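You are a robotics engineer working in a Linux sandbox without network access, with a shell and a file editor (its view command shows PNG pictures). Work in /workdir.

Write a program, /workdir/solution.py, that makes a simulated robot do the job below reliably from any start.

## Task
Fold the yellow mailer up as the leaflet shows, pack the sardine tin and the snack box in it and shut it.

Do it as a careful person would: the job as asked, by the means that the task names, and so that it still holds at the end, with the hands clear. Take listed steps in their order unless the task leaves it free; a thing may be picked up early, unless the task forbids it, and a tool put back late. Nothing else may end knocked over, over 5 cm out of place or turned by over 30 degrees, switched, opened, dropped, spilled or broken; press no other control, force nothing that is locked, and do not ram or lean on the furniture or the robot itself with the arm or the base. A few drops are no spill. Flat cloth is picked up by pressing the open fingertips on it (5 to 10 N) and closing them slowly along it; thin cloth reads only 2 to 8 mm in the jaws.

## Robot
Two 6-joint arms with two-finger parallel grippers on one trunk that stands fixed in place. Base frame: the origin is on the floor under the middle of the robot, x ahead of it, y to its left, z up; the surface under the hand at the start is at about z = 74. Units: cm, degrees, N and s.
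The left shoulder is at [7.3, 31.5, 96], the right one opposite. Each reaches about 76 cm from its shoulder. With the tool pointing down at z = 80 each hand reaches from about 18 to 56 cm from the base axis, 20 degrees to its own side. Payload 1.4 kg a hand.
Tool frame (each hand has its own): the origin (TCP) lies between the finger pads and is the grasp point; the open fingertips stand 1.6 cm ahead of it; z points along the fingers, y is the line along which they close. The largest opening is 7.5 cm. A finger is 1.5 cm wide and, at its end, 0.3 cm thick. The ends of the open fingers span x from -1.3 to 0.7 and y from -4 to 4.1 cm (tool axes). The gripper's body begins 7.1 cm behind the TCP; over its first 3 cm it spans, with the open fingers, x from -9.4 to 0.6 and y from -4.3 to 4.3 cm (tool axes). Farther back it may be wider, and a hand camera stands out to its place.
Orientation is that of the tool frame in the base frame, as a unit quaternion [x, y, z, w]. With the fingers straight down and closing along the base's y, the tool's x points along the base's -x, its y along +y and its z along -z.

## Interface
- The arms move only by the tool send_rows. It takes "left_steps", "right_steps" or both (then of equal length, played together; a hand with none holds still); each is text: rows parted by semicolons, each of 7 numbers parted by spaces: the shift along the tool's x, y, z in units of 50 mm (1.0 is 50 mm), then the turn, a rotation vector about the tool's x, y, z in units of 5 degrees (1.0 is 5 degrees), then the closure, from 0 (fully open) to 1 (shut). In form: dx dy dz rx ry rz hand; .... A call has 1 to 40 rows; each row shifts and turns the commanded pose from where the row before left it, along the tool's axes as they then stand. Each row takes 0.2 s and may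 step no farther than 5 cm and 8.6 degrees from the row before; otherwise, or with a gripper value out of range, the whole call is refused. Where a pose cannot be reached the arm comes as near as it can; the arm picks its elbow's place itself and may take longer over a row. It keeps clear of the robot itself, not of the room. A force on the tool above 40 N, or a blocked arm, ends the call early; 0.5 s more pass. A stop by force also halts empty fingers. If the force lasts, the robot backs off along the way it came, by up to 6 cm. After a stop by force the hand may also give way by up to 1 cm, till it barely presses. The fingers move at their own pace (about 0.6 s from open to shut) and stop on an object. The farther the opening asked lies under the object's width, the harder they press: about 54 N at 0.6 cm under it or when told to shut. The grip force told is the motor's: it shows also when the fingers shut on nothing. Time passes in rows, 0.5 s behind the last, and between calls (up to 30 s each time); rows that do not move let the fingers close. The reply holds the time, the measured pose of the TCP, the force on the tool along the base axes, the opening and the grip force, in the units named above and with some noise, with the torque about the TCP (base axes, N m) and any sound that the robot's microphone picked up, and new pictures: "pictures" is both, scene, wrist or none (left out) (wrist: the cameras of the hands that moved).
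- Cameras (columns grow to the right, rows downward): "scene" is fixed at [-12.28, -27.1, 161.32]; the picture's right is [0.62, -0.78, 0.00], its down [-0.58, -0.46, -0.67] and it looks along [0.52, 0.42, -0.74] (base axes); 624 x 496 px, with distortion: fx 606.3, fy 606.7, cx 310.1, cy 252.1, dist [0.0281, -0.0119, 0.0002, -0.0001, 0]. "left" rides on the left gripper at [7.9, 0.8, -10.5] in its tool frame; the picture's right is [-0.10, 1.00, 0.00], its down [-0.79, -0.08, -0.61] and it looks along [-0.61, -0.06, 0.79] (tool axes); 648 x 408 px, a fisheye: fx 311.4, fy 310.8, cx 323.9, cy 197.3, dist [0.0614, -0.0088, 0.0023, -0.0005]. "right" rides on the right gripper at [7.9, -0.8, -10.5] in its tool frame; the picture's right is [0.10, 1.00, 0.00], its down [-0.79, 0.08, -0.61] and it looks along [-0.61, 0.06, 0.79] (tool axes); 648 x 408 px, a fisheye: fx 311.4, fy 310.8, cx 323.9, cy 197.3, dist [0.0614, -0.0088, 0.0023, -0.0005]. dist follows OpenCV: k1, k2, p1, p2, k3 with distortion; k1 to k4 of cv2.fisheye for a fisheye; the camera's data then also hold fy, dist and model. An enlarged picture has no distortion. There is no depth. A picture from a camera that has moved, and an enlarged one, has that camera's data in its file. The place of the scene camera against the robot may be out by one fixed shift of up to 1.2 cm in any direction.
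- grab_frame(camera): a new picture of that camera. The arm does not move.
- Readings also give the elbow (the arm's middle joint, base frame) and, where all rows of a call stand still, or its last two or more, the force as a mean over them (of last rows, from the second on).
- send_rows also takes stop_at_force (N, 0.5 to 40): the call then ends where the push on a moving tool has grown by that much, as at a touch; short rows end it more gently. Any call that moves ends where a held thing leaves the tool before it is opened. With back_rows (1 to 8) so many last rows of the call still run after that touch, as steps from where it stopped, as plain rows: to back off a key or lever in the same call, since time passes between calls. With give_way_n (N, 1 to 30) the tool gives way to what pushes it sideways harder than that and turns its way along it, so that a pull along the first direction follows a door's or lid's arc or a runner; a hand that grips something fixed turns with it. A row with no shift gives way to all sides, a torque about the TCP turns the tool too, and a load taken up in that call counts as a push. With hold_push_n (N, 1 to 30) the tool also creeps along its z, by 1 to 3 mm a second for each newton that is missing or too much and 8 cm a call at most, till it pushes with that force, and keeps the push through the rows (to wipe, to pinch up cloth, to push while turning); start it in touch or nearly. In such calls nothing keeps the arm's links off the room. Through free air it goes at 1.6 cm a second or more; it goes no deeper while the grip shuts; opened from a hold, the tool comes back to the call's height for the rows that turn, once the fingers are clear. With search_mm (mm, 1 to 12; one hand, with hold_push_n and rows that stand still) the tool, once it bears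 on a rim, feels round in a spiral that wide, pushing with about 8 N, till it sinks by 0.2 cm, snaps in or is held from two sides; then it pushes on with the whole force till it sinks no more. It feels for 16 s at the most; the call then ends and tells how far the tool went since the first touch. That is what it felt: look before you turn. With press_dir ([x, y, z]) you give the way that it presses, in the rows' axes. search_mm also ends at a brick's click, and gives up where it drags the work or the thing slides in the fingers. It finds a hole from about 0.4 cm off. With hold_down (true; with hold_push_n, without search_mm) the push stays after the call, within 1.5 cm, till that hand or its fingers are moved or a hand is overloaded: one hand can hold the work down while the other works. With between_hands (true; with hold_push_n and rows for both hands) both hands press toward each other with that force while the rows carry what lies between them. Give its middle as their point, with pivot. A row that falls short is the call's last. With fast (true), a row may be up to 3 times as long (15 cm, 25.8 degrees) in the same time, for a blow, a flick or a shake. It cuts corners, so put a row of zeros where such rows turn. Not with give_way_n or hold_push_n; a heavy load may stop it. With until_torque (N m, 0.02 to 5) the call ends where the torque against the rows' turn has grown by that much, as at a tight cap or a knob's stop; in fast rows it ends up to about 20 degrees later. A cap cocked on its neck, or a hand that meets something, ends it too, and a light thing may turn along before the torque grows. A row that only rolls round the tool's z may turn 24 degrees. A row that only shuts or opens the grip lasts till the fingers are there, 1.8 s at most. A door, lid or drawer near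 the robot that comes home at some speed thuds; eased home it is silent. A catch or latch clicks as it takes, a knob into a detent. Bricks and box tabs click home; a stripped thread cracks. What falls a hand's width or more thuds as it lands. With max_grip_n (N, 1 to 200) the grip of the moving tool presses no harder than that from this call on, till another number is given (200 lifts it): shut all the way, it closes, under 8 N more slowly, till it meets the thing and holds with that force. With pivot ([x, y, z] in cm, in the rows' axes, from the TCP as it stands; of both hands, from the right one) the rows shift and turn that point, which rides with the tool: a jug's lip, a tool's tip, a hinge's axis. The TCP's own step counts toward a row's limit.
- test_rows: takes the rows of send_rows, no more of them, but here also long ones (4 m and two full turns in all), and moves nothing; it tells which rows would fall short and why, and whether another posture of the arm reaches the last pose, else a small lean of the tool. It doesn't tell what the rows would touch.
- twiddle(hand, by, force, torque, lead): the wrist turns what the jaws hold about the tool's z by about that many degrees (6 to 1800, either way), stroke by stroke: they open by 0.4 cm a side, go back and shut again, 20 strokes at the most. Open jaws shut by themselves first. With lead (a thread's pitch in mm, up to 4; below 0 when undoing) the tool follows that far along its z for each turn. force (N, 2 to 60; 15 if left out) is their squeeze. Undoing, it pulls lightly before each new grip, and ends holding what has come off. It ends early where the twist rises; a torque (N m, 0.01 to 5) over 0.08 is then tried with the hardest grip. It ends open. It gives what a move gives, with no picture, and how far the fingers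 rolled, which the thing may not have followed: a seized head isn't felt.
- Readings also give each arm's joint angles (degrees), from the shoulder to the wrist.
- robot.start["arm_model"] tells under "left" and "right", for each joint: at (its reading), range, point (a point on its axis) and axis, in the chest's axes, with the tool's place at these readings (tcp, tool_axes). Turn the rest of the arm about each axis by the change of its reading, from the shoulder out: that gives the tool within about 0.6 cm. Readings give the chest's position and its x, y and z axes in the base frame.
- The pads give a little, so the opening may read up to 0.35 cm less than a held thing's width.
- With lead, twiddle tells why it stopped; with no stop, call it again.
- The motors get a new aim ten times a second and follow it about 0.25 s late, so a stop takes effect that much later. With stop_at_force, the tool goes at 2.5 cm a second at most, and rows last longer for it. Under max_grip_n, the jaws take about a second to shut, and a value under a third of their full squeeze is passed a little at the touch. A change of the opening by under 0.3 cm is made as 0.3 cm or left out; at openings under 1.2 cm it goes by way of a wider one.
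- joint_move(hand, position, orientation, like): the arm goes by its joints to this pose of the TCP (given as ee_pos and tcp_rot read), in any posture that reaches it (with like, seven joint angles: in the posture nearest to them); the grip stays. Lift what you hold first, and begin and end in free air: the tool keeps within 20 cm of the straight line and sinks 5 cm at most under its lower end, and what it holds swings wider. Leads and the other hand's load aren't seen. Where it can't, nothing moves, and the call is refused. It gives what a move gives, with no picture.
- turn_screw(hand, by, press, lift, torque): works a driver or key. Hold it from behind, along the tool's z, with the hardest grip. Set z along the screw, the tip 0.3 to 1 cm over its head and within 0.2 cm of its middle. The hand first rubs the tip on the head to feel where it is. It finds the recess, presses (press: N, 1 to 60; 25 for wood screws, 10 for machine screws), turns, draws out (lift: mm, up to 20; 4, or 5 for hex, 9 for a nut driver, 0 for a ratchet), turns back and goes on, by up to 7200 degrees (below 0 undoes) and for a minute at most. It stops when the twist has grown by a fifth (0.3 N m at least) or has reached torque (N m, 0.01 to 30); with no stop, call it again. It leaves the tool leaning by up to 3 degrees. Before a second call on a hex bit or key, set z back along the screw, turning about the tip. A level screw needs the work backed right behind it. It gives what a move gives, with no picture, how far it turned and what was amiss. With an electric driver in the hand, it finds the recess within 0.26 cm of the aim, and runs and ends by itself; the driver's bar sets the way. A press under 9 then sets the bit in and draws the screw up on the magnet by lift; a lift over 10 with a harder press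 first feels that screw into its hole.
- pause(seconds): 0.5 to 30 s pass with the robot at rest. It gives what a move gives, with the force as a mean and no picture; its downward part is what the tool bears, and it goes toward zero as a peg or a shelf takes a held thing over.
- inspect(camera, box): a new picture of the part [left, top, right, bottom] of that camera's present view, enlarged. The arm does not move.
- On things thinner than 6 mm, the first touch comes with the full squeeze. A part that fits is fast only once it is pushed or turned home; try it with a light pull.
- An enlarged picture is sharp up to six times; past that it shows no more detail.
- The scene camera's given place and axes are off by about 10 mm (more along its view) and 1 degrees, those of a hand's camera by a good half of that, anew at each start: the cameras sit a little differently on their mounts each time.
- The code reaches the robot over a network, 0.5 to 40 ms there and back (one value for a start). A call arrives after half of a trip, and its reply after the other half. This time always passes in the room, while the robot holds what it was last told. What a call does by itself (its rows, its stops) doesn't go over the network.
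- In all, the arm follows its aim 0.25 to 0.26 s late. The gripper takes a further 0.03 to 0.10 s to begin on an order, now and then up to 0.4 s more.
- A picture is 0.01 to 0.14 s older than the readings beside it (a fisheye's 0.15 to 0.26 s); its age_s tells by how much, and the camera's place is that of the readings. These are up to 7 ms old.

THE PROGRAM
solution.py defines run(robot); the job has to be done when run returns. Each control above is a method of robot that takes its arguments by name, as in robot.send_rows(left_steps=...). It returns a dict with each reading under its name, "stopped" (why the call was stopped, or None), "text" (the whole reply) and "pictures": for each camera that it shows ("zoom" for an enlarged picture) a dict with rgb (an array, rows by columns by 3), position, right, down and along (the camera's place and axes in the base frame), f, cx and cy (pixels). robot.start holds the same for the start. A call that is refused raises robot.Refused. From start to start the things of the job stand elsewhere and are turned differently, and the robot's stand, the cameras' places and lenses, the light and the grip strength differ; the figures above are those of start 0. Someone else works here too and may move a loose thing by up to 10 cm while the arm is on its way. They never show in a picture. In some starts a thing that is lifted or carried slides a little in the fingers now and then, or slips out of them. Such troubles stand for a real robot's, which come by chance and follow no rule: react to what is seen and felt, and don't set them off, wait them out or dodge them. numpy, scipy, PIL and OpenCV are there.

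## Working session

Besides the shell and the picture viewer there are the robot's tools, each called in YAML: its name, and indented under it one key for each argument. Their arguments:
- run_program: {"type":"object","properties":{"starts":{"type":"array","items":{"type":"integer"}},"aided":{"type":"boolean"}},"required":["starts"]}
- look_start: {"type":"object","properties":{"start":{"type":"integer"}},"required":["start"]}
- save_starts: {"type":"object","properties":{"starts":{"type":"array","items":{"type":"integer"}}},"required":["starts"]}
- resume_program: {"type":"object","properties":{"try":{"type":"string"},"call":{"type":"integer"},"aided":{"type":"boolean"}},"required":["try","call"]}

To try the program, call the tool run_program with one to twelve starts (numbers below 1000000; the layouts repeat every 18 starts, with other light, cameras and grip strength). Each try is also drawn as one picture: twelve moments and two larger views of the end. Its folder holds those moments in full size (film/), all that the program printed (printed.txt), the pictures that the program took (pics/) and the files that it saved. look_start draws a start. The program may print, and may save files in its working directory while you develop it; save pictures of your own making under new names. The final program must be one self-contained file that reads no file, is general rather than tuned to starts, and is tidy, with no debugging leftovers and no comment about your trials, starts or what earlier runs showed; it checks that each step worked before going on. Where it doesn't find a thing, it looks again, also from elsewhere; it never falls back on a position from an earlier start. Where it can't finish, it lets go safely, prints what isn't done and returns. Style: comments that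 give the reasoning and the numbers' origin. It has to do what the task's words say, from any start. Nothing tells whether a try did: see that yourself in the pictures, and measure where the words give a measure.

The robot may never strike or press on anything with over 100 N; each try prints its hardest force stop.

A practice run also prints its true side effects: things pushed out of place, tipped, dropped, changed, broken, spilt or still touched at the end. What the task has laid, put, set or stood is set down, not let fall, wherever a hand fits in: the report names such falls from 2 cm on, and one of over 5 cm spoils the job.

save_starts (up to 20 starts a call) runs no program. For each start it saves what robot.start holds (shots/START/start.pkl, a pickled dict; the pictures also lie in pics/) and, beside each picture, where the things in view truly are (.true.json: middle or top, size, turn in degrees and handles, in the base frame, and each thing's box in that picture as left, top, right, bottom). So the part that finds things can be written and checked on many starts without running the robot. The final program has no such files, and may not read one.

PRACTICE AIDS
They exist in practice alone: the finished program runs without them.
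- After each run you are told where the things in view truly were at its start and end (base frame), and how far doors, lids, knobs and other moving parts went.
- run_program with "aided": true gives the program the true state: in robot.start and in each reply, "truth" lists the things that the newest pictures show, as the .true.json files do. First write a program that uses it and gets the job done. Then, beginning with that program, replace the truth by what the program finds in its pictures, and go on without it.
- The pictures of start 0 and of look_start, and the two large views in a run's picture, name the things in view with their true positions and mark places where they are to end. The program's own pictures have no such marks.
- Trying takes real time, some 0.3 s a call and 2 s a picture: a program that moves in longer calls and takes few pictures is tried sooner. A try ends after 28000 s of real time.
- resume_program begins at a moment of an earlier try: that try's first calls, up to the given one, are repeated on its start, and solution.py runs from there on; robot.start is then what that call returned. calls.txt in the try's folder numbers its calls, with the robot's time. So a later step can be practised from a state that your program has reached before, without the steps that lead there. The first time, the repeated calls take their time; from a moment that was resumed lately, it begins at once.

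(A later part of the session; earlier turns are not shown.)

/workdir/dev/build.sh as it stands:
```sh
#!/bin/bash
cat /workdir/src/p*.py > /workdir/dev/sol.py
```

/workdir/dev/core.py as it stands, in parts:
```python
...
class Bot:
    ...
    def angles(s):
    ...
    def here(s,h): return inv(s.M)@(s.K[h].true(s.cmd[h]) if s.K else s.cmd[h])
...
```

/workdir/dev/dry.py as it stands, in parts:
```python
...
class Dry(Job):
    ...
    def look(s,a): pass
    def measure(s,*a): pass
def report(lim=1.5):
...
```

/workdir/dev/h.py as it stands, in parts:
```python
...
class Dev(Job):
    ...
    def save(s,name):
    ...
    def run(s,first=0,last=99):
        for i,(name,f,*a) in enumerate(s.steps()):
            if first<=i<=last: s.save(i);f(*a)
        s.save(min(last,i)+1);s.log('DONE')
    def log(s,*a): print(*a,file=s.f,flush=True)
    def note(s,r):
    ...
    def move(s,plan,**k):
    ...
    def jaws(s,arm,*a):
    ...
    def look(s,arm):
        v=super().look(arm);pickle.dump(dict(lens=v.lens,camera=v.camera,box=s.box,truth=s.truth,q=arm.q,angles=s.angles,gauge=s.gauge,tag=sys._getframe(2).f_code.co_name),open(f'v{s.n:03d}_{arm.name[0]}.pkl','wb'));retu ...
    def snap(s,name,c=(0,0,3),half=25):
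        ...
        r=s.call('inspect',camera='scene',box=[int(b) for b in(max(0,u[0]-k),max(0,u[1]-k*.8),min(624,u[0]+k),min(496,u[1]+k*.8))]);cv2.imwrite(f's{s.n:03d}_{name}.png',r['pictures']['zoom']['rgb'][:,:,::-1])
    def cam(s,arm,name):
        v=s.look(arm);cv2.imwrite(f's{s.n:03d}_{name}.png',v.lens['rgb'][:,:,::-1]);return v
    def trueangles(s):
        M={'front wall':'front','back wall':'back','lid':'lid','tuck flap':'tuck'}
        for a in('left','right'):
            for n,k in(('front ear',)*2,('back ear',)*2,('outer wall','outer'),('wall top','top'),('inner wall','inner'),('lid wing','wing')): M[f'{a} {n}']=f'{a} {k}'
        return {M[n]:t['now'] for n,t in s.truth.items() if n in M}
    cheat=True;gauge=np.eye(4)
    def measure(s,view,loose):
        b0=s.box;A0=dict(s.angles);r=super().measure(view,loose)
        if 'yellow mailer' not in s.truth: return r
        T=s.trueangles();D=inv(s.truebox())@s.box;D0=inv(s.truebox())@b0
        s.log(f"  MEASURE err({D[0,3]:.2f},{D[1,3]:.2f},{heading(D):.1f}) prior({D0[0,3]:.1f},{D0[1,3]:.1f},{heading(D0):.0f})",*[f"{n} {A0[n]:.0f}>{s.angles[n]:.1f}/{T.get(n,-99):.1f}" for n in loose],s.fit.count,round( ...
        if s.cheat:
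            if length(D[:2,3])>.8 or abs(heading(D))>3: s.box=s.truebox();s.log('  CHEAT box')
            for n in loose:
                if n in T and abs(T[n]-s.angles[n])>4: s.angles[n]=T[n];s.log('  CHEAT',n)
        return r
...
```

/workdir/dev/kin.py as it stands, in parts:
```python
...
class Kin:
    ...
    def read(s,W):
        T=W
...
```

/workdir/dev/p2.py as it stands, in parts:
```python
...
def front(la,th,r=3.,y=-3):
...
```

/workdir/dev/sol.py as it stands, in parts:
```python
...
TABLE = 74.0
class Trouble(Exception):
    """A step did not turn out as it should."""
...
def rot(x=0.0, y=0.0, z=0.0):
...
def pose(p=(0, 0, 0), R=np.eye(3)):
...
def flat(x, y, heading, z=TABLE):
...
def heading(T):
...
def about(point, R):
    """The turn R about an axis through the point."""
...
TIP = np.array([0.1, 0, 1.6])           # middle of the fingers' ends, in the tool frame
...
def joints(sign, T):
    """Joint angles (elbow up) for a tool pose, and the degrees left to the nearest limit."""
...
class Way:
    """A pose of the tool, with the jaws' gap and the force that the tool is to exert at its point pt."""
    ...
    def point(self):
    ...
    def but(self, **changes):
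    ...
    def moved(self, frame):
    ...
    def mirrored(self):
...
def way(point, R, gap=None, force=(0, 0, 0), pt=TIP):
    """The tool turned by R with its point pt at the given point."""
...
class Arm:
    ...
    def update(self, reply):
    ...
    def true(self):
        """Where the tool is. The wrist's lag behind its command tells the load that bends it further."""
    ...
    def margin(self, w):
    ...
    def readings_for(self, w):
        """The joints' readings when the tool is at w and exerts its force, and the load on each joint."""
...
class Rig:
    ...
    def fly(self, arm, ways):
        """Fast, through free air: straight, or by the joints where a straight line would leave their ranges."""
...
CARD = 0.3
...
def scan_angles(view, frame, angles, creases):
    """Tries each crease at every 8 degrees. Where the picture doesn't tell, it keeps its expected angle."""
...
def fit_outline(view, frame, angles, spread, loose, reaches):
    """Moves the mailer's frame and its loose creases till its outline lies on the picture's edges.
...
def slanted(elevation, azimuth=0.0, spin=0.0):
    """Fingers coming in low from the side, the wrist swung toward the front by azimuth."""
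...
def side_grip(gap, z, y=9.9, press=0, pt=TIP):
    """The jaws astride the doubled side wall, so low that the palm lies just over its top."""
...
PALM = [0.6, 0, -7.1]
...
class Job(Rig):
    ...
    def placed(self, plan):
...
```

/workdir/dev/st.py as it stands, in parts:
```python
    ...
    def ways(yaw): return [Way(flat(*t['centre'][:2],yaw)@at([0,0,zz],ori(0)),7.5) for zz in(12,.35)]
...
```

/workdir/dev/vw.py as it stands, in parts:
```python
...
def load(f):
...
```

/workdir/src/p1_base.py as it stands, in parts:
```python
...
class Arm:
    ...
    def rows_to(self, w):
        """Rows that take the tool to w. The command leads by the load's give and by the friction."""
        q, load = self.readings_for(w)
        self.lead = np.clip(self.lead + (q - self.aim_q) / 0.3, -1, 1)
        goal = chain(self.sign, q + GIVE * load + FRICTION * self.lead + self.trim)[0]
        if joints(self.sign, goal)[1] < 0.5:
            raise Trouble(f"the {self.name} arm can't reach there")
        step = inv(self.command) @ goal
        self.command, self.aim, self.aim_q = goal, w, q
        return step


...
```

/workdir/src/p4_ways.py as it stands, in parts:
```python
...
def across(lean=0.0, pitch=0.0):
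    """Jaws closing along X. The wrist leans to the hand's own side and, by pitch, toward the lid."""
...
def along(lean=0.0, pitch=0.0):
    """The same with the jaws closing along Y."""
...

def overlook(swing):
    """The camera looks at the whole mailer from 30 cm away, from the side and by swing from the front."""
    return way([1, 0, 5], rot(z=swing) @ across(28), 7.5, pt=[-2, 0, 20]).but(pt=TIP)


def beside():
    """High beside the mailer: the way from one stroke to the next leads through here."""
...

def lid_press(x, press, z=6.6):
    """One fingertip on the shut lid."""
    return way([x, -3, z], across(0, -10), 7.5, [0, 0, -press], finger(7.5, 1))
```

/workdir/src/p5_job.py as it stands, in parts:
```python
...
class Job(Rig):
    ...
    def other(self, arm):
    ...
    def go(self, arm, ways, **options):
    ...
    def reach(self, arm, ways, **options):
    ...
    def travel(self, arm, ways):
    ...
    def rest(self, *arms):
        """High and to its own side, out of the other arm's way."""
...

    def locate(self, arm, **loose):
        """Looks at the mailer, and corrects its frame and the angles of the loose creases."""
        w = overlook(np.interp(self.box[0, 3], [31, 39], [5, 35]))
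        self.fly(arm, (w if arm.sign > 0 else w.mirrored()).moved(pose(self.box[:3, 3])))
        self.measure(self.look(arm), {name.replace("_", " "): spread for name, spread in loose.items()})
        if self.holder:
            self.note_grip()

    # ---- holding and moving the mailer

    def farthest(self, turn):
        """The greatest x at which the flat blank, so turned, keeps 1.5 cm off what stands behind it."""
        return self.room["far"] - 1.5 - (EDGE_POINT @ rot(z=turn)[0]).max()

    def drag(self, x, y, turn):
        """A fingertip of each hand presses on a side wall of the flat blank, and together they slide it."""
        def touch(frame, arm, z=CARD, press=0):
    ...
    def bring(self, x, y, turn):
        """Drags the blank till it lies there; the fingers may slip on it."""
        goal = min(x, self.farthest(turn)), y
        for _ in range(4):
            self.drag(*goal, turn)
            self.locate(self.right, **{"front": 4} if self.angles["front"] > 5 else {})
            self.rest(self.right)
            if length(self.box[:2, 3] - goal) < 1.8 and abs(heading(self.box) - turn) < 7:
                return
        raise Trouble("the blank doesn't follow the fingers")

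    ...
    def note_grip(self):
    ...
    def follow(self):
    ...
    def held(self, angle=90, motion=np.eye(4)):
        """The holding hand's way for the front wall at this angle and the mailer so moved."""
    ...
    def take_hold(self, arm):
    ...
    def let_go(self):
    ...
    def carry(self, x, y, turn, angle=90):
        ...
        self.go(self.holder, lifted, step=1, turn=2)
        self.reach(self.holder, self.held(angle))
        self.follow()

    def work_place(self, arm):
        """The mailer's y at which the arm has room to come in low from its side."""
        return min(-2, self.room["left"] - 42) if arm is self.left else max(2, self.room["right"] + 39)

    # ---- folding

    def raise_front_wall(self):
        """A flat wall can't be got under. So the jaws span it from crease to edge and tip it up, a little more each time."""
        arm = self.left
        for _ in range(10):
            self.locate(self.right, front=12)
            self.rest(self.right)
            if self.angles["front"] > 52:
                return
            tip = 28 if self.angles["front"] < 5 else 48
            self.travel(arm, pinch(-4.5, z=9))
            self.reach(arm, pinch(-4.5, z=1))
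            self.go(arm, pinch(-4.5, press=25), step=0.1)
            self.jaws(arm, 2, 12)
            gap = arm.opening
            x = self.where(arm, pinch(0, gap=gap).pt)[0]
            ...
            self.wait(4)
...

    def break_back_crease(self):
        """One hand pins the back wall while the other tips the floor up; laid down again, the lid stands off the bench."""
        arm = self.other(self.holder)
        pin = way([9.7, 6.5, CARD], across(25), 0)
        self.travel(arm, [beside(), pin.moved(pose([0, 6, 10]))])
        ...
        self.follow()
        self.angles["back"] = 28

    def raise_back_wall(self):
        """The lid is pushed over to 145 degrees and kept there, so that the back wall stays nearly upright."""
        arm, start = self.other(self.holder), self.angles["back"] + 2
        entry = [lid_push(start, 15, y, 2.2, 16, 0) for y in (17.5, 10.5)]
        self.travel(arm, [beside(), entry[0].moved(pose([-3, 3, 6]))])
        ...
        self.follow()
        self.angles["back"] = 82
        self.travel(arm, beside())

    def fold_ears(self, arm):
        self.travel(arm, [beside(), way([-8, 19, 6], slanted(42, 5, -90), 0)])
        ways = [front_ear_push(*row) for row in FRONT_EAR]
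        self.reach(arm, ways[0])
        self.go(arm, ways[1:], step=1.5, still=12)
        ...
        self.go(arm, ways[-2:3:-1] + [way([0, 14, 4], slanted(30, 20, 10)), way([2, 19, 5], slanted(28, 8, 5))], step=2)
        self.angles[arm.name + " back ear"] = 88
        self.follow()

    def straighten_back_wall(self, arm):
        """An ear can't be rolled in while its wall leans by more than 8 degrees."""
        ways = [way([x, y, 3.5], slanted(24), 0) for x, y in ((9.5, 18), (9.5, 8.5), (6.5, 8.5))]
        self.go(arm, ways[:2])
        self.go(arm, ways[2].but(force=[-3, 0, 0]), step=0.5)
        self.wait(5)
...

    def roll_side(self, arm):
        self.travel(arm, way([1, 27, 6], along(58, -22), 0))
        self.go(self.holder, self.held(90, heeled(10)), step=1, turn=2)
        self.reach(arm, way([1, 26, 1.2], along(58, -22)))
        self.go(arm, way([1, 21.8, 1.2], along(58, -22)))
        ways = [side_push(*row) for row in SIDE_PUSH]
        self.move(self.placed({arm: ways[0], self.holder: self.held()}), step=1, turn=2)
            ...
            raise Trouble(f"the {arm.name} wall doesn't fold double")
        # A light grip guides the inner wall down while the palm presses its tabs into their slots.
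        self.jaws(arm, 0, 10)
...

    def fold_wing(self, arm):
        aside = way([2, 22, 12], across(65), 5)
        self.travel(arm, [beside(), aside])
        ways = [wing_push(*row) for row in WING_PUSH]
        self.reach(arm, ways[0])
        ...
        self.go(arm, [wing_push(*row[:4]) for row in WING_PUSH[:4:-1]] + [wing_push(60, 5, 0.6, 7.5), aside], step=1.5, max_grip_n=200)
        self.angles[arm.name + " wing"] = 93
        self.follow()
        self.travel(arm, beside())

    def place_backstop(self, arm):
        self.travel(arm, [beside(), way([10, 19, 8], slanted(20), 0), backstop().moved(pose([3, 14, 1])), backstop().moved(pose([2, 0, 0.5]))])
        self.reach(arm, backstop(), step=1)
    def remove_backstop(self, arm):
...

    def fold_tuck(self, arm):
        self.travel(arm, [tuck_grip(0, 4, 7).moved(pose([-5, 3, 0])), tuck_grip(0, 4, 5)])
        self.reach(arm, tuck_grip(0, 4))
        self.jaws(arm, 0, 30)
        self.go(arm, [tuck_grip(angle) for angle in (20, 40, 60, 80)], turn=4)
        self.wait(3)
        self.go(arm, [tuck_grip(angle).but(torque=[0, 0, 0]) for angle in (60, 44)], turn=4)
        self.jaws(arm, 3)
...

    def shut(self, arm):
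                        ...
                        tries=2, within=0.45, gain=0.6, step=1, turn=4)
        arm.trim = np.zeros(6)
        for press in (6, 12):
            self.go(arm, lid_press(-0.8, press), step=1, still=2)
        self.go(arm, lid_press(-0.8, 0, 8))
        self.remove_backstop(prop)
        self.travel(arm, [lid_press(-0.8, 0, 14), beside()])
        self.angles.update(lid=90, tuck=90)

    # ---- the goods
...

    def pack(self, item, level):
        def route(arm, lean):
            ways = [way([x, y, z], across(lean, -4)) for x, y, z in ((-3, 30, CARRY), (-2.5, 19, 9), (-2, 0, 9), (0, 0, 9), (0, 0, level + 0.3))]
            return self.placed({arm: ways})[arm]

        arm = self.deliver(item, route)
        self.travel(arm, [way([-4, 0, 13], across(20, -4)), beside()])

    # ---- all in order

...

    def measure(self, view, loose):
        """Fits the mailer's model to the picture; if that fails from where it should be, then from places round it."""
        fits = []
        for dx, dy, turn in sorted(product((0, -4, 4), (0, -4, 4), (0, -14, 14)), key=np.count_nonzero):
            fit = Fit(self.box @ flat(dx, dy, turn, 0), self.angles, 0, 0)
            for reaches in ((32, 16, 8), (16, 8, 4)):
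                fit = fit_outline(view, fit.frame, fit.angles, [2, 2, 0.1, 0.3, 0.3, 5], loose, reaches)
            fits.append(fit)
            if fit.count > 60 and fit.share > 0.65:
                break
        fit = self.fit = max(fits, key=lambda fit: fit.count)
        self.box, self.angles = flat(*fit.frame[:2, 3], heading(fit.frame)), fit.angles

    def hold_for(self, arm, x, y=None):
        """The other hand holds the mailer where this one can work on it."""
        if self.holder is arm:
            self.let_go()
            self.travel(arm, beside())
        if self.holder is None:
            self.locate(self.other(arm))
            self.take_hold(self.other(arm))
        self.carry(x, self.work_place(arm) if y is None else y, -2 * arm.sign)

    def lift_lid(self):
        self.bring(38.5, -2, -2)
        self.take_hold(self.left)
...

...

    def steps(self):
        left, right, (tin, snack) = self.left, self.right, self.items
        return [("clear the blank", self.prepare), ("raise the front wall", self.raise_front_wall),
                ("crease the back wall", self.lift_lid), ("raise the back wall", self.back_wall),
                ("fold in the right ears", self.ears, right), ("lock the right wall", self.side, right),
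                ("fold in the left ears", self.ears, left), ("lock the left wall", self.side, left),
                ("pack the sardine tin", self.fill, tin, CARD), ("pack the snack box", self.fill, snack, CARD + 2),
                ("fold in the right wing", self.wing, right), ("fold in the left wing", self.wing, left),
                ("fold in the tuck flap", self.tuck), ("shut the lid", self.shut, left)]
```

View /tmp/v.png

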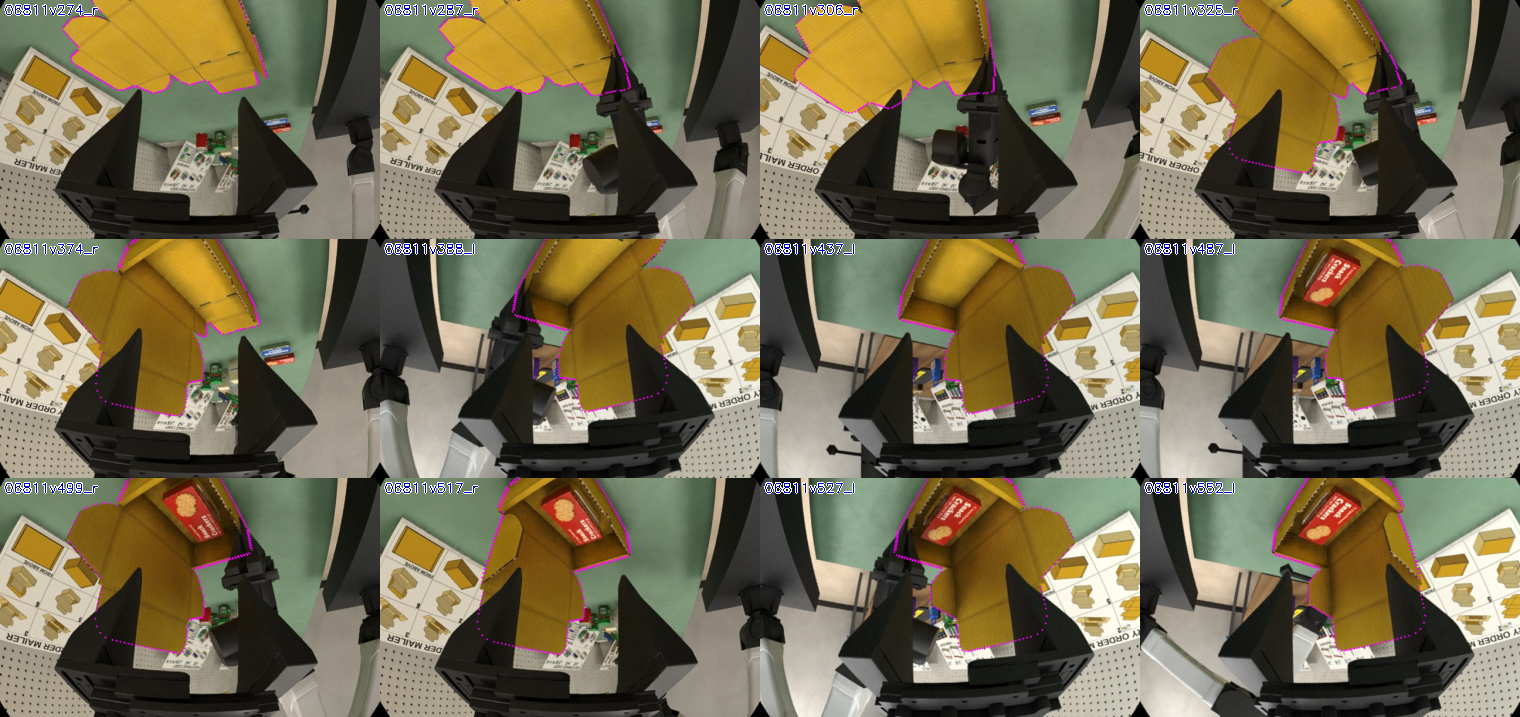

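```bash
cd /workdir; python3 - <<'E'
p='src/p5_job.py';s=open(p).read()
def rep(a,b,cnt=1):
    global s
    assert s.count(a)>=1,a
    s=s.replace(a,b,cnt)
def cut(a,b):
    global s
    i=s.index(a);j=s.index(b,i) if b else len(s);o=s[i:j];s=s[:i]+s[j:];return o
# looking
cut("    def measure(self, view, loose):","    def hold_for(")
cut("    def locate(self, arm, **loose):","    # ---- holding and moving")
rep("    # ---- holding and moving",'''    def measure(self, view, loose):
        """Fits the mailer's model to the picture; if that fails from where it should be, then from places round it."""
        spread = [2, 2, 0.1, 0.3, 0.3, 5]
        for dx, dy, turn in sorted(product((0, -4, 4), (0, -4, 4), (0, -14, 14)), key=np.count_nonzero):
            frame = fit_outline(view, self.box @ flat(dx, dy, turn, 0), self.angles, spread, loose, (32, 16, 8)).frame
            fit = self.fit = fit_outline(view, frame, scan_angles(view, frame, self.angles, loose), spread, loose, (16, 8, 4))
            if fit.count > 50 and fit.share > 0.55:
                self.box, self.angles = flat(*fit.frame[:2, 3], heading(fit.frame)), fit.angles
                return True
        return False

    def locate(self, arm, *creases, y=0):
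        """Looks at the mailer (at its side, with y), and corrects its frame and the angles of these creases."""
        swing = np.interp(self.box[0, 3], [31, 39], [5, 35])
        for w in (overlook(swing, y), overlook(swing - 20, y, 24)):
            self.fly(arm, (w if arm.sign > 0 else w.mirrored()).moved(pose(self.box[:3, 3])))
            if self.measure(self.look(arm), dict.fromkeys(creases, 6)):
                return self.holder and self.note_grip()
        raise Trouble("the mailer is not where it should be")

    def require(self, crease, least):
        if self.angles[crease] < least:
            raise Trouble(f"the {crease} crease is bent by only {self.angles[crease]:.0f} degrees")

    # ---- holding and moving''')
rep('''self.locate(self.right, **{"front": 4} if self.angles["front"] > 5 else {})''','self.locate(self.right, "front")')
rep("self.locate(self.right, front=12)",'self.locate(self.right, "front")')
hf=cut("    def hold_for(","    def lift_lid(")
rep("    # ---- folding\n",'''    def hold_for(self, arm, x, y=None, turn=None, angle=90):
        """The other hand holds the mailer where this one can work on it."""
        if self.holder is arm:
            self.let_go()
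            self.travel(arm, beside())
        if self.holder is None:
            self.locate(self.other(arm), "front")
            self.take_hold(self.other(arm))
        self.carry(x, self.work_place(arm) if y is None else y, -2 * arm.sign if turn is None else turn, angle)

    # ---- folding
''')
cut("    def lift_lid(",None)
rep('''        arm = self.other(self.holder)
        pin =''','''        arm = self.right
        if self.holder:
            self.carry(min(38.5, self.farthest(-2)), -2, -2)
        else:
            self.bring(38.5, -2, -2)
            self.take_hold(self.left)
            self.reach(self.left, self.held())
        self.locate(arm, "back")
        pin =''')
rep('''        self.angles["back"] = 28
''','''        self.angles["back"] = 28
        self.locate(arm, "back")
        self.require("back", 18)
''')
rep('''        arm, start = self.other(self.holder), self.angles["back"] + 2
''','''        arm = self.right
        self.hold_for(arm, 41, turn=-15, angle=100)
        self.locate(arm, "back")
        start = self.angles["back"] + 2
''')
rep('''        self.angles["back"] = 82
        self.travel(arm, beside())
''','''        self.angles["back"] = 80
        self.travel(arm, beside())
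        self.locate(arm, "back")
        self.require("back", 73)
''')
rep('''    def fold_ears(self, arm):
''','''    def fold_ears(self, arm):
        self.hold_for(arm, 39)
        self.locate(arm, "back")
''')
rep('''        self.angles[arm.name + " back ear"] = 88
        self.follow()
''','''        self.angles[arm.name + " back ear"] = 88
        self.follow()
        self.travel(arm, beside())
        ears = arm.name + " front ear", arm.name + " back ear"
        self.locate(arm, "back", *ears, y=7)
        for ear in ears:
            self.require(ear, 62)
''')
rep('''        self.go(arm, ways[:2])
''','''        self.travel(arm, [beside(), ways[0].moved(pose([0, 4, 3]))])
        self.go(arm, ways[:2])
''')
rep('''    def roll_side(self, arm):
        self.travel(arm, way([1, 27, 6], along(58, -22), 0))''','''    def roll_side(self, arm):
        if self.angles["back"] < 86:
            self.straighten_back_wall(arm)
        else:
            self.travel(arm, beside())
        self.travel(arm, way([1, 27, 6], along(58, -22), 0))''')
rep('''        # A light grip guides''','''        self.lock_side(arm)

    def lock_side(self, arm):
        # A light grip guides''')
rep('''    def fold_wing(self, arm):
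''','''    def fold_wing(self, arm):
        self.hold_for(arm, 40.5, -2 * arm.sign)
        self.locate(arm, "lid")
''')
rep('''        self.angles[arm.name + " wing"] = 93
        self.follow()
        self.travel(arm, beside())
''','''        self.angles[arm.name + " wing"] = 93
        self.follow()
        self.travel(arm, beside())
        self.locate(arm, arm.name + " wing")
        self.require(arm.name + " wing", 75)
''')
rep('''    def fold_tuck(self, arm):
''','''    def fold_tuck(self, arm):
        if self.holder:
            self.carry(41, -2.5, -4)
            self.let_go()
        self.place_backstop(self.other(arm))
        self.locate(arm, "lid", "tuck")
''')
rep('''        self.jaws(arm, 0, 30)
''','''        self.jaws(arm, 0, 30)
        if not 0.1 < arm.opening < 0.5:
            raise Trouble("the tuck flap is not between the fingers")
''')
rep('''        arm.trim = np.zeros(6)
        for press in (6, 12):
            self.go(arm, lid_press(-0.8, press), step=1, still=2)
        self.go(arm, lid_press(-0.8, 0, 8))
        self.remove_backstop(prop)
        self.travel(arm, [lid_press(-0.8, 0, 14), beside()])
        self.angles.update(lid=90, tuck=90)
''','''        # The front fingertip may be caught behind the rim, so the hand comes off before it presses the lid home.
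        arm.trim = np.zeros(6)
        self.move({arm: arm.aim.but(force=[0, 0, 0]).moved(pose([0, 0, 4]))}, step=1)
        self.reach(arm, lid_press(0, 10))
        for press in (6, 14):
            self.go(arm, lid_press(press), step=1, still=2)
        self.go(arm, lid_press(0, 8))
        self.remove_backstop(prop)
        self.angles.update(lid=90, tuck=90)
        self.locate(arm, "lid", "tuck")
        self.require("lid", 86)
''')
rep('''    def pack(self, item, level):
''','''    def pack(self, item, level):
        if self.holder:
            self.carry(40, -3, 0)
            self.let_go()
        self.rest(self.right)
        self.locate(self.left, "lid")
        self.rest(self.left)

''')
s=s.rstrip()+'''

    def steps(self):
        left, right, (tin, snack) = self.left, self.right, self.items
        return [("clear the blank", self.prepare), ("raise the front wall", self.raise_front_wall),
                ("crease the back wall", self.break_back_crease), ("raise the back wall", self.raise_back_wall),
                ("fold in the right ears", self.fold_ears, right), ("lock the right wall", self.roll_side, right),
                ("fold in the left ears", self.fold_ears, left), ("lock the left wall", self.roll_side, left),
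                ("pack the sardine tin", self.pack, tin, CARD), ("pack the snack box", self.pack, snack, CARD + 2),
                ("fold in the right wing", self.fold_wing, right), ("fold in the left wing", self.fold_wing, left),
                ("fold in the tuck flap", self.fold_tuck, left), ("shut the lid", self.shut, left)]

    def withdraw(self, arm):
        """From wherever a step broke off: the push ends, the jaws let go, and the hand backs out along its fingers."""
        if arm.opening > arm.aim.gap + 0.15:
            self.jaws(arm, min(7.5, arm.opening + 1.5))
        arm.trim, here = np.zeros(6), Way(arm.true(), arm.aim.gap)
        out = [here.but(T=pose([0, 0, back / 3]) @ here.T @ pose([0, 0, -back])) for back in (12, 8, 4, 0)]
        if here.point[2] < TABLE + 19:
            self.move({arm: max(out, key=lambda w: min(arm.margin(w), 6))}, step=1.5, max_grip_n=200)
        self.rest(arm)

    def attempt(self, what, step, *arguments):
        for _ in range(4):
            try:
                step(*arguments)
                return True
            except Trouble as trouble:
                print(f"Trying to {what}: {trouble}.")
                for arm in self.arms:
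                    if arm is not self.holder:
                        self.withdraw(arm)
        return False
'''
open(p,'w').write(s)
p='src/p4_ways.py';s=open(p).read()
rep('''def overlook(swing):
    """The camera looks at the whole mailer from 30 cm away, from the side and by swing from the front."""
    return way([1, 0, 5], rot(z=swing) @ across(28), 7.5, pt=[-2, 0, 20]).but(pt=TIP)''','''def overlook(swing, y=0, distance=20):
    """The camera looks at the whole mailer from 30 cm away, from the side and by swing from the front."""
    return way([1, y, 5], rot(z=swing) @ across(28), 7.5, pt=[-2, 0, distance]).but(pt=TIP)''')
cut("def lid_press(",None)
s+='''def lid_press(press, z=6.6):
    """Both fingertips on the shut lid, near its front edge."""
    return way([-3.5, 0, z], across(15), 2, [0, 0, -press])
'''
open(p,'w').write(s)
p='dev/h.py';s=open(p).read()
rep("if first<=i<=last: s.save(i);f(*a)","""if first<=i<=last:
                s.save(i)
                if not s.attempt(name,f,*a): s.log('GAVE UP',name);return""")
rep("    def log(s,*a)","""    def attempt(s,name,f,*a):
        def g(*a):
            try: f(*a)
            except Trouble as e:
                import traceback;s.log('TROUBLE',name,'|',str(e)[:110],[f'{t.name}:{t.lineno}' for t in traceback.extract_tb(e.__traceback__)[1:3]]);raise
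        return super().attempt(name,g,*a)
    def log(s,*a)""")
rep("s.fit.count,round(s.fit.share,2))","s.fit.count,round(s.fit.share,2),'' if r else 'REJECTED')")
rep("cheat=True;","cheat=False;")
rep("tag=sys._getframe(2)","tag=sys._getframe(1)")
open(p,'w').write(s)
p='dev/dry.py';s=open(p).read()
rep("def measure(s,*a): pass","def measure(s,*a): return True")
open(p,'w').write(s)
E
dev/py dev/dry.py 67 34 -44 | tail -22
cat > dev/exp.py <<'E'
from h import *
class X(Dev):
    def lock_side(s,arm): s.save('lock');raise SystemExit
def run(robot):
    J=X(robot,load=(68,'a'))
    try: J.run(1,5)
    except SystemExit: pass
E
```

```text
('raise_front_wall:1086', 'l', -2) {'front': 1.3}
('<genexpr>:1199', 'r', 2) {'body': 16.2}
('<genexpr>:1199', 'l', -8) {'body': 16.7}
('shut:1253', 'l', -2) {'tuck': 1.4}
283.2 s
```

```bash
cd /workdir; sed -i 's/self.locate(self.other(arm), "front")/self.locate(self.other(arm))/' src/p5_job.py; dev/build.sh
```

```text
(no output)
```

resume_program:
  try: "068_start4"
  call: 174
  aided: true

```text
start 4: the program ran to its end; ended at 519 s after 154 calls; force stops 0; side effects: mailer front is still touched; picture: runs/070_start4/film.png
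truly, at the start (base frame, cm): yellow mailer middle [34.2, -0.4, 74.2], turned -88.0 degrees; sardine tin middle [45.8, 15.1, 75.3], turned -86.0 degrees; yellow mailer inside top [34.6, -0.3, 74.3], turned -88.0 degrees; snack box middle [53.3, -36.1, 75.0], turned -92.0 degrees; tomato paste can middle [45.2, 47.0, 78.3], turned -83.0 degrees; saltine stack middle [45.2, 38.2, 78.3], turned -83.0 degrees; drying sachet pack middle [49.2, -61.0, 79.2], turned -83.0 degrees; saltine stack middle [54.0, 47.0, 78.3], turned -97.0 degrees; salsa jar middle [54.0, 38.2, 78.0], turned -97.0 degrees; bag clip pack middle [57.2, -58.5, 79.2], turned -86.0 degrees; yellow mailer left inner wall middle [33.3, 20.0, 74.2], turned to -0.0 degrees (shut 90.0, open 0.0); crossbar middle [45.2, -80.0, 75.2], turned -90.0 degrees; yellow mailer left wall top middle [33.5, 16.6, 74.2], turned to -0.0 degrees (shut 90.0, open 0.0); storage caddy middle [51.2, 64.5, 77.0], turned -90.0 degrees; yellow mailer left outer wall middle [33.6, 13.1, 74.2], turned to -0.0 degrees (shut 90.0, open 0.0); yellow mailer left front ear middle [24.5, 12.0, 74.2], turned to -0.0 degrees (shut 90.0, open 0.0)
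truly, at the end (base frame, cm): yellow mailer middle [38.9, 1.4, 74.2], turned -88.0 degrees; sardine tin middle [33.2, 46.7, 75.0], turned -1.0 degrees; yellow mailer inside top [39.3, 1.4, 74.3], turned -88.0 degrees; snack box middle [32.9, 57.5, 75.0], turned -1.0 degrees; yellow mailer front wall middle [32.8, 1.1, 77.3], turned to 90.1 degrees (shut 90.0, open 0.0); yellow mailer left front ear middle [32.3, 13.9, 77.2], turned to 0.1 degrees (shut 90.0, open 0.0); yellow mailer left outer wall middle [38.4, 14.9, 74.1], turned to 0.0 degrees (shut 90.0, open 0.0); yellow mailer left wall top middle [38.2, 18.4, 74.2], turned to 0.1 degrees (shut 90.0, open 0.0); yellow mailer back wall middle [45.8, 1.7, 77.2], turned to 76.4 degrees (shut 90.0, open 0.0); yellow mailer left back ear middle [45.3, 14.4, 77.1], turned to -1.2 degrees (shut 90.0, open 0.0); yellow mailer right front ear middle [35.9, -8.7, 77.2], turned to 90.3 degrees (shut 90.0, open 0.0); yellow mailer left inner wall middle [38.1, 21.8, 74.2], turned to -0.0 degrees (shut 90.0, open 0.0); yellow mailer lid middle [47.9, 1.7, 86.1], turned to 0.7 degrees (shut 90.0, open 0.0); yellow mailer left lid wing middle [47.4, 13.3, 86.2], turned to -0.1 degrees (shut 90.0, open 0.0); yellow mailer right outer wall middle [39.5, -12.1, 74.2], turned to 0.0 degrees (shut 90.0, open 0.0); yellow mailer right wall top middle [39.6, -15.6, 74.2], turned to 0.6 degrees (shut 90.0, open 0.0)
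truly, parts that move: yellow mailer left inner wall turns from 90 (shut) to 0 (open) degrees: -0 at the start, -0 to -0 on the way, -0 at the end; yellow mailer left wall top turns from 90 (shut) to 0 (open) degrees: -0 at the start, -0 to 0.1 on the way, 0.1 at the end; yellow mailer left outer wall turns from 90 (shut) to 0 (open) degrees: -0 at the start, -0 to 0.2 on the way, 0 at the end; yellow mailer left front ear turns from 90 (shut) to 0 (open) degrees: -0 at the start, -0 to 0.1 on the way, 0.1 at the end; yellow mailer left lid wing turns from 90 (shut) to 0 (open) degrees: 0 at the start, -0.1 to 0 on the way, -0.1 at the end; yellow mailer right front ear turns from 90 (shut) to 0 (open) degrees: 0 at the start, 0 to 162.3 on the way, 90.3 at the end; yellow mailer left back ear turns from 90 (shut) to 0 (open) degrees: 0 at the start, -1.2 to 0.1 on the way, -1.2 at the end; yellow mailer front wall turns from 90 (shut) to 0 (open) degrees: 0 at the start, 0 to 115.6 on the way, 90.1 at the end
Trying to lock the right wall: the right arm can't reach there.
Trying to lock the right wall: the right arm can't reach there.
Trying to lock the right wall: the right arm can't reach there.
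Trying to lock the right wall: the right arm can't reach there.
```

```bash
cd /workdir; dev/lg 70 4 | grep -v '^#' | cut -c1-170; dev/lg 70 4 | tail -8
```

```text
SAVED 1 174
  MEASURE err(-0.10,0.09,0.1) prior(-0.0,0.0,0) front 0>0.5/0.0 189 0.97 
  MEASURE err(-0.17,-0.12,-1.0) prior(0.0,0.1,-1) front 12>8.3/6.4 188 0.97 
  MEASURE err(-0.08,0.03,-0.7) prior(-0.2,0.0,-1) front 29>21.8/21.7 193 0.96 
  MEASURE err(-0.21,-0.09,-0.9) prior(0.2,0.0,-1) front 36>64.0/65.2 196 0.94 
SAVED 2 224
  MEASURE err(-0.06,0.10,-1.1) prior(-0.1,1.2,-17) front 64>65.7/64.7 153 0.96 
  MEASURE err(-0.13,0.06,-0.7) prior(-0.0,0.4,-6) front 66>65.1/64.6 176 0.94 
  MEASURE err(-0.06,0.11,-1.2) prior(-0.6,0.7,-1) back 0>0.4/0.7 145 0.95 
  MEASURE err(-0.08,0.19,-1.2) prior(-0.3,-0.0,-2) back 28>27.4/27.2 130 0.9 
SAVED 3 283
  MEASURE err(-0.05,0.08,-0.8) prior(0.1,0.3,-0) back 27>26.4/27.0 123 0.89 
  MEASURE err(-0.25,-0.06,-1.2) prior(-0.2,-0.3,-2) back 80>83.4/83.0 114 0.85 
SAVED 4 307
  MEASURE err(-0.08,0.07,-1.1) prior(-0.2,0.3,-1) back 83>79.6/79.5 111 0.82 
  MEASURE err(0.10,-0.08,0.0) prior(-0.1,0.0,-1) back 80>76.5/76.4 right front ear 88>88.0/90.3 right back ear 88>88.1/85.2 140 0.79 
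SAVED 5 327
TROUBLE lock the right wall | the right arm can't reach there ['roll_side:1179', 'straighten_back_wall:1169']
TROUBLE lock the right wall | the right arm can't reach there ['roll_side:1179', 'straighten_back_wall:1169']
TROUBLE lock the right wall | the right arm can't reach there ['roll_side:1179', 'straighten_back_wall:1169']
TROUBLE lock the right wall | the right arm can't reach there ['roll_side:1179', 'straighten_back_wall:1169']
GAVE UP lock the right wall
TROUBLE lock the right wall | the right arm can't reach there ['roll_side:1179', 'straighten_back_wall:1169']
#328 straighten_back_wall:1169 t519 R(-11.6,-39.4,20.1) o7.52 | BW76 FW90 rBE85 dM(-0.1,0.1,-0)
TROUBLE lock the right wall | the right arm can't reach there ['roll_side:1179', 'straighten_back_wall:1169']
#328 straighten_back_wall:1169 t519 R(-11.6,-39.4,20.1) o7.52 | BW76 FW90 rBE85 dM(-0.1,0.1,-0)
TROUBLE lock the right wall | the right arm can't reach there ['roll_side:1179', 'straighten_back_wall:1169']
#328 straighten_back_wall:1169 t519 R(-11.6,-39.4,20.1) o7.52 | BW76 FW90 rBE85 dM(-0.1,0.1,-0)
TROUBLE lock the right wall | the right arm can't reach there ['roll_side:1179', 'straighten_back_wall:1169']
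GAVE UP lock the right wall
```

```bash
cd /workdir; cat > /tmp/t.py <<'E'
from sol import *
import pickle
np.set_printoptions(suppress=True,precision=1,linewidth=200)
J=Job.__new__(Job);vars(J).update(pickle.load(open('runs/070_start4/5.state','rb')))
a=J.right;print(J.box[:2,3],heading(J.box))
for n,w in (('beside',beside()),('w0up',way([9.5,22,6.5],slanted(24),0)),('w0',way([9.5,18,3.5],slanted(24),0)),('w0b',way([9.5,18,7],slanted(30),0)),('w1',way([9.5,8.5,3.5],slanted(24),0)),('bs',way([10,19,8],slanted(20),0)),('ear',way([9, 22, 7], slanted(30, 2, 10)))):
    w=J.placed({a:w})[a][0];print(n,a.margin(w),joints(a.sign,w.T)[0],a.readings_for(w)[0])
E
dev/py /tmp/t.py
```

```text
[39.4  1.7] 3.1158543229466535
beside 47.07166486318761 [ -0.    6.8 117.8  40.8  26.5 -59.7] [ -0.    7.6 117.5  42.5  26.2 -60.8]
w0up 2.427241727245274 [ -7.1  80.8  35.4  85.5  64.  -23.9] [ -7.4  81.1  34.7  87.7  64.  -24.6]
w0 21.874679931184417 [ -2.5  77.1  49.4  65.9  65.4 -13.6] [ -2.9  77.4  48.9  68.2  65.5 -14.6]
w0b 22.725259675825782 [-1.5 68.3 54.7 65.  59.7 -9.2] [ -1.8  68.7  54.   67.3  59.8 -10.2]
w1 22.786883420933307 [ 8.5 68.5 67.7 31.9 65.4 13.1] [ 8.2 68.9 67.1 34.  65.7 11.8]
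bs 5.8014685406184725 [ -4.1  79.2  37.7  82.3  68.8 -20.4] [ -4.5  79.5  37.1  84.3  68.9 -21.1]
ear 17.678551343717288 [-6.9 69.8 53.6 70.2 59.  -5.8] [-7.2 70.  53.2 72.4 59.  -6.7]
```

```bash
cd /workdir; sed -i 's/self.travel(arm, \[beside(), ways\[0\].moved(pose(\[0, 4, 3\]))\])/self.travel(arm, [beside(), way([9.5, 19, 7], slanted(32), 0)])/' src/p5_job.py; dev/build.sh
cat > dev/exp.py <<'E'
from h import *
class X(Dev):
    def lock_side(s,arm):
        s.save('lock')
        def press(p,**k):
            s.log('PRESS',p,k)
            w=side_grip(0,0.8,press=p,pt=PALM)
            if 'lean' in k: w=w.moved(about([0,10,6.5],rot(-k['lean'])))
            if 'dy' in k: w=w.moved(pose([0,k['dy'],0]))
            if 'click' in s.go(arm,w,step=.3,turn=2,still=2): raise SystemExit
            s.log({n[-10:]:t['now'] for n,t in s.now.items() if 'now' in t and n[0] in 'rbf'})
        s.jaws(arm,0,10)
        for p in(10,18,23): press(p)
        s.snap('press',(0,-8,3),14)
        s.jaws(arm,0,3);press(23)
        s.jaws(arm,0,10)
        press(20,lean=4);press(20,lean=-4);press(20,dy=.6);press(20,dy=-.6)
        s.go(s.holder,s.held(94));press(20);s.go(s.holder,s.held(86));press(20)
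        raise SystemExit
def run(robot):
    J=X(robot,load=(70,5))
    try: J.run(5,5)
    except SystemExit: pass
E
```

```text
(no output)
```

resume_program:
  try: "070_start4"
  call: 153
  aided: true

```text
start 4: the program ran to its end; ended at 208 s after 2 calls; force stops 0; side effects: none; picture: runs/071_start4/film.png
truly, at the start (base frame, cm): yellow mailer middle [34.2, -0.4, 74.2], turned -88.0 degrees; sardine tin middle [45.8, 15.1, 75.3], turned -86.0 degrees; yellow mailer inside top [34.6, -0.3, 74.3], turned -88.0 degrees; snack box middle [53.3, -36.1, 75.0], turned -92.0 degrees; tomato paste can middle [45.2, 47.0, 78.3], turned -83.0 degrees; saltine stack middle [45.2, 38.2, 78.3], turned -83.0 degrees; drying sachet pack middle [49.2, -61.0, 79.2], turned -83.0 degrees; saltine stack middle [54.0, 47.0, 78.3], turned -97.0 degrees; salsa jar middle [54.0, 38.2, 78.0], turned -97.0 degrees; bag clip pack middle [57.2, -58.5, 79.2], turned -86.0 degrees; yellow mailer left inner wall middle [33.3, 20.0, 74.2], turned to -0.0 degrees (shut 90.0, open 0.0); crossbar middle [45.2, -80.0, 75.2], turned -90.0 degrees; yellow mailer left wall top middle [33.5, 16.6, 74.2], turned to -0.0 degrees (shut 90.0, open 0.0); storage caddy middle [51.2, 64.5, 77.0], turned -90.0 degrees; yellow mailer left outer wall middle [33.6, 13.1, 74.2], turned to -0.0 degrees (shut 90.0, open 0.0); yellow mailer left front ear middle [24.5, 12.0, 74.2], turned to -0.0 degrees (shut 90.0, open 0.0)
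truly, at the end (base frame, cm): yellow mailer middle [39.4, -2.3, 74.2], turned -46.0 degrees; sardine tin middle [33.2, 46.7, 75.0], turned -1.0 degrees; yellow mailer inside top [39.7, -2.0, 74.3], turned -46.0 degrees; snack box middle [32.9, 57.5, 75.0], turned -1.0 degrees; yellow mailer front wall middle [32.7, -8.8, 74.2], turned to 0.0 degrees (shut 90.0, open 0.0); yellow mailer back wall middle [46.0, 4.2, 74.2], turned to -0.0 degrees (shut 90.0, open 0.0); yellow mailer left outer wall middle [29.9, 7.4, 74.2], turned to -0.0 degrees (shut 90.0, open 0.0); yellow mailer left front ear middle [23.9, 0.4, 74.2], turned to 0.0 degrees (shut 90.0, open 0.0); yellow mailer right outer wall middle [48.8, -11.9, 74.2], turned to -0.0 degrees (shut 90.0, open 0.0); yellow mailer right front ear middle [41.7, -17.8, 74.2], turned to 0.0 degrees (shut 90.0, open 0.0); yellow mailer left wall top middle [27.5, 9.8, 74.2], turned to 0.1 degrees (shut 90.0, open 0.0); yellow mailer left back ear middle [37.0, 13.2, 74.2], turned to 0.0 degrees (shut 90.0, open 0.0); yellow mailer right wall top middle [51.3, -14.4, 74.2], turned to 0.1 degrees (shut 90.0, open 0.0); yellow mailer right back ear middle [54.8, -4.9, 74.2], turned to 0.0 degrees (shut 90.0, open 0.0); bag clip pack middle [57.2, -58.5, 79.2], turned -86.0 degrees; yellow mailer left inner wall middle [25.1, 12.3, 74.2], turned to 0.0 degrees (shut 90.0, open 0.0)
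truly, parts that move: yellow mailer left inner wall turns from 90 (shut) to 0 (open) degrees: -0 at the start, -0 to -0 on the way, 0 at the end; yellow mailer left wall top turns from 90 (shut) to 0 (open) degrees: -0 at the start, -0 to 0.1 on the way, 0.1 at the end; yellow mailer left outer wall turns from 90 (shut) to 0 (open) degrees: -0 at the start, -0 to -0 on the way, -0 at the end; yellow mailer left front ear turns from 90 (shut) to 0 (open) degrees: -0 at the start, -0 to -0 on the way, 0 at the end; yellow mailer right inner wall turns from 90 (shut) to 0 (open) degrees: 0 at the start, 0 to 0 on the way, 0 at the end; yellow mailer right wall top turns from 90 (shut) to 0 (open) degrees: 0 at the start, 0 to 0.1 on the way, 0.1 at the end; yellow mailer right outer wall turns from 90 (shut) to 0 (open) degrees: 0 at the start, 0 to 0 on the way, -0 at the end; yellow mailer right front ear turns from 90 (shut) to 0 (open) degrees: 0 at the start, 0 to 0 on the way, 0 at the end
Trying to lock the right wall: an arm could not go on.
```

```bash
cd /workdir; head -3 runs/070_start4/calls.txt | cut -c1-100; tail -2 runs/070_start4/calls.txt | cut -c1-100; dev/lg 71 4 | grep -v 'roll_side:118'| cut -c1-230
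```

```text
1 1.9 s send_rows
2 4.5 s send_rows
3 5.6 s send_rows
327 517.0 s grab_frame
328 519.1 s send_rows
SAVED 5 327
#328 straighten_back_wall:1169 t208 R(-7.5,-52.2,7.6) o0.6 |  dM(0.3,-3.6,42) right hand out of reach, approached as far as the arm can: row 12 (row 12: joint 4 at its end (1 is at the shoul
TROUBLE lock the right wall | an arm could not go on ['roll_side:1179', 'straighten_back_wall:1169']
#329 jaws t208 R(-7.5,-52.3,7.6) o2.12 |  dM(0.3,-3.6,42)
#329 withdraw:1466 t208 R(-7.5,-52.3,7.6) o2.12 |  dM(0.3,-3.6,42)
ut, key=lambda w: min(arm.margin(w), 6))}, step=1.5, max_grip_n=200)
  File "/workdir/dev/h.py", line 51, in move
  File "/workdir/dev/sol.py", line 256, in move
    self.add_leg({arm: ways[min(i, len(ways) - 1)] for arm, ways in plan.items()}, step, turn, rows)
  File "/workdir/dev/sol.py", line 312, in add_leg
    steps = {arm: arm.rows_to(starts[arm].toward(w, k / count)) for arm, w in goals.items()}
  File "/workdir/dev/sol.py", line 228, in rows_to
    raise Trouble(f"the {self.name} arm can't reach there")
sol.Trouble: the right arm can't reach there
```

```bash
cd /workdir; sed -i 's/        if joints(self.sign, goal)\[1\] < 0.5:/        if joints(self.sign, goal)[1] < min(0.5, joints(self.sign, self.command)[1] - 0.3):/' src/p1_base.py; dev/build.sh
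```

```text
(no output)
```

resume_program:
  try: "070_start4"
  call: 327
  aided: true

```text
start 4: the program ran to its end; ended at 554 s after 25 calls; force stops 0; side effects: mailer front is still touched; mailer right side is still touched; mailer right inner is still touched; mailer right roll is still touched; picture: runs/072_start4/film.png
truly, at the start (base frame, cm): yellow mailer middle [34.2, -0.4, 74.2], turned -88.0 degrees; sardine tin middle [45.8, 15.1, 75.3], turned -86.0 degrees; yellow mailer inside top [34.6, -0.3, 74.3], turned -88.0 degrees; snack box middle [53.3, -36.1, 75.0], turned -92.0 degrees; tomato paste can middle [45.2, 47.0, 78.3], turned -83.0 degrees; saltine stack middle [45.2, 38.2, 78.3], turned -83.0 degrees; drying sachet pack middle [49.2, -61.0, 79.2], turned -83.0 degrees; saltine stack middle [54.0, 47.0, 78.3], turned -97.0 degrees; salsa jar middle [54.0, 38.2, 78.0], turned -97.0 degrees; bag clip pack middle [57.2, -58.5, 79.2], turned -86.0 degrees; yellow mailer left inner wall middle [33.3, 20.0, 74.2], turned to -0.0 degrees (shut 90.0, open 0.0); crossbar middle [45.2, -80.0, 75.2], turned -90.0 degrees; yellow mailer left wall top middle [33.5, 16.6, 74.2], turned to -0.0 degrees (shut 90.0, open 0.0); storage caddy middle [51.2, 64.5, 77.0], turned -90.0 degrees; yellow mailer left outer wall middle [33.6, 13.1, 74.2], turned to -0.0 degrees (shut 90.0, open 0.0); yellow mailer left front ear middle [24.5, 12.0, 74.2], turned to -0.0 degrees (shut 90.0, open 0.0)
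truly, at the end (base frame, cm): yellow mailer middle [39.7, 1.6, 74.2], turned -87.0 degrees; sardine tin middle [33.2, 46.7, 75.0], turned -1.0 degrees; snack box middle [32.9, 57.5, 75.0], turned -1.0 degrees; yellow mailer right outer wall middle [40.3, -8.7, 77.3], turned to 89.9 degrees (shut 90.0, open 0.0); yellow mailer right wall top middle [40.3, -8.4, 80.5], turned to 81.1 degrees (shut 90.0, open 0.0); yellow mailer right front ear middle [36.9, -8.6, 77.2], turned to 89.6 degrees (shut 90.0, open 0.0); yellow mailer front wall middle [33.6, 1.3, 77.3], turned to 89.2 degrees (shut 90.0, open 0.0); yellow mailer left front ear middle [32.8, 14.0, 77.2], turned to 0.1 degrees (shut 90.0, open 0.0); yellow mailer left outer wall middle [39.0, 15.1, 74.2], turned to 0.6 degrees (shut 90.0, open 0.0); yellow mailer back wall middle [46.2, 2.0, 77.3], turned to 83.8 degrees (shut 90.0, open 0.0); yellow mailer right lid wing middle [47.7, -9.5, 86.5], turned to 3.9 degrees (shut 90.0, open 0.0); yellow mailer left wall top middle [38.8, 18.6, 74.2], turned to 0.6 degrees (shut 90.0, open 0.0); yellow mailer left back ear middle [45.5, 14.7, 77.2], turned to -1.2 degrees (shut 90.0, open 0.0); yellow mailer lid middle [47.1, 2.0, 86.4], turned to 0.5 degrees (shut 90.0, open 0.0); yellow mailer left inner wall middle [38.6, 22.0, 74.3], turned to -0.0 degrees (shut 90.0, open 0.0); yellow mailer left lid wing middle [46.5, 13.6, 86.5], turned to -0.1 degrees (shut 90.0, open 0.0)
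truly, parts that move: yellow mailer left inner wall turns from 90 (shut) to 0 (open) degrees: -0 at the start, -0 to -0 on the way, -0 at the end; yellow mailer left wall top turns from 90 (shut) to 0 (open) degrees: -0 at the start, -0 to 0.6 on the way, 0.6 at the end; yellow mailer left outer wall turns from 90 (shut) to 0 (open) degrees: -0 at the start, -0 to 2.3 on the way, 0.6 at the end; yellow mailer left front ear turns from 90 (shut) to 0 (open) degrees: -0 at the start, -0 to 0.1 on the way, 0.1 at the end; yellow mailer left lid wing turns from 90 (shut) to 0 (open) degrees: 0 at the start, -0.1 to 0 on the way, -0.1 at the end; yellow mailer right front ear turns from 90 (shut) to 0 (open) degrees: 0 at the start, 0 to 162.3 on the way, 89.6 at the end; yellow mailer left back ear turns from 90 (shut) to 0 (open) degrees: 0 at the start, -1.2 to 0.1 on the way, -1.2 at the end; yellow mailer front wall turns from 90 (shut) to 0 (open) degrees: 0 at the start, 0 to 115.6 on the way, 89.2 at the end
```

```bash
cd /workdir; dev/lg 72 4 | grep -v 'roll_side:118'| cut -c1-230
```

```text
SAVED 5 327
#328 straighten_back_wall:1169 t521 R(9.5,-19.2,7.0) o0.0 | BW76 FW90 rBE85 rW4 dM(-0.1,0.1,-0)
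#329 straighten_back_wall:1170 t523 R(9.4,-8.5,3.6)F(5,-1,-2) o0.0 | BW76 FW90 rBE85 rW4 dM(-0.1,0.1,-0)
#330 straighten_back_wall:1171 t525 R(6.4,-8.5,3.4)F(6,-0,-1) o0.0 | BW92 FW90 rBE85 rW4 dM(-0.2,-0.0,-0)
#332 straighten_back_wall:1173 t532 R(9.5,-18.0,3.6)F(4,-0,-2) o0.0 | BW83 FW90 rBE85 rW4 dM(-0.2,-0.0,-0)
#348 roll_side:1190 t550 R(2.1,-9.3,1.4)e(-0.4,0.0,0.2)F(-3,-3,11) o3.24 | BW83 FW90 rW4 rP75 dM(0.6,0.3,1)
#349 roll_side:1191 t551 R(2.3,-9.9,1.5)e(-0.2,-0.0,0.3)F(-3,-1,8) o0.84 | BW83 FW90 rI112 rW4 rP68 dM(0.8,0.3,1)t1
SAVED lock 349
#350 jaws t552 R(2.3,-9.9,1.5)e(-0.2,-0.0,0.3)F(-3,0,9) o0.88 | BW83 FW90 rI112 rW4 rP68 dM(0.8,0.3,1)t1
PRESS 10 {}
#351 press:10 t553 R(-4.0,-9.9,7.3)e(-0.0,-0.0,0.7)F(-6,-1,25) o0.88 | BW83 FW90 rI107 rW4 rP73 dM(0.8,0.3,1)t1
{'outer wall': 90.0, 'inner wall': 107.0, 't back ear': 89.6, ' front ear': 89.6, 't wall top': 73.2, 'front wall': 90.0, 'back wall': 83.3, 't lid wing': 3.9}
PRESS 18 {}
#352 press:10 t554 R(-4.0,-10.0,6.9)F(-4,-1,30) o0.92 | BW84 FW89 rI99 rW4 rP81 dM(0.8,0.3,1) heard: click, click
```

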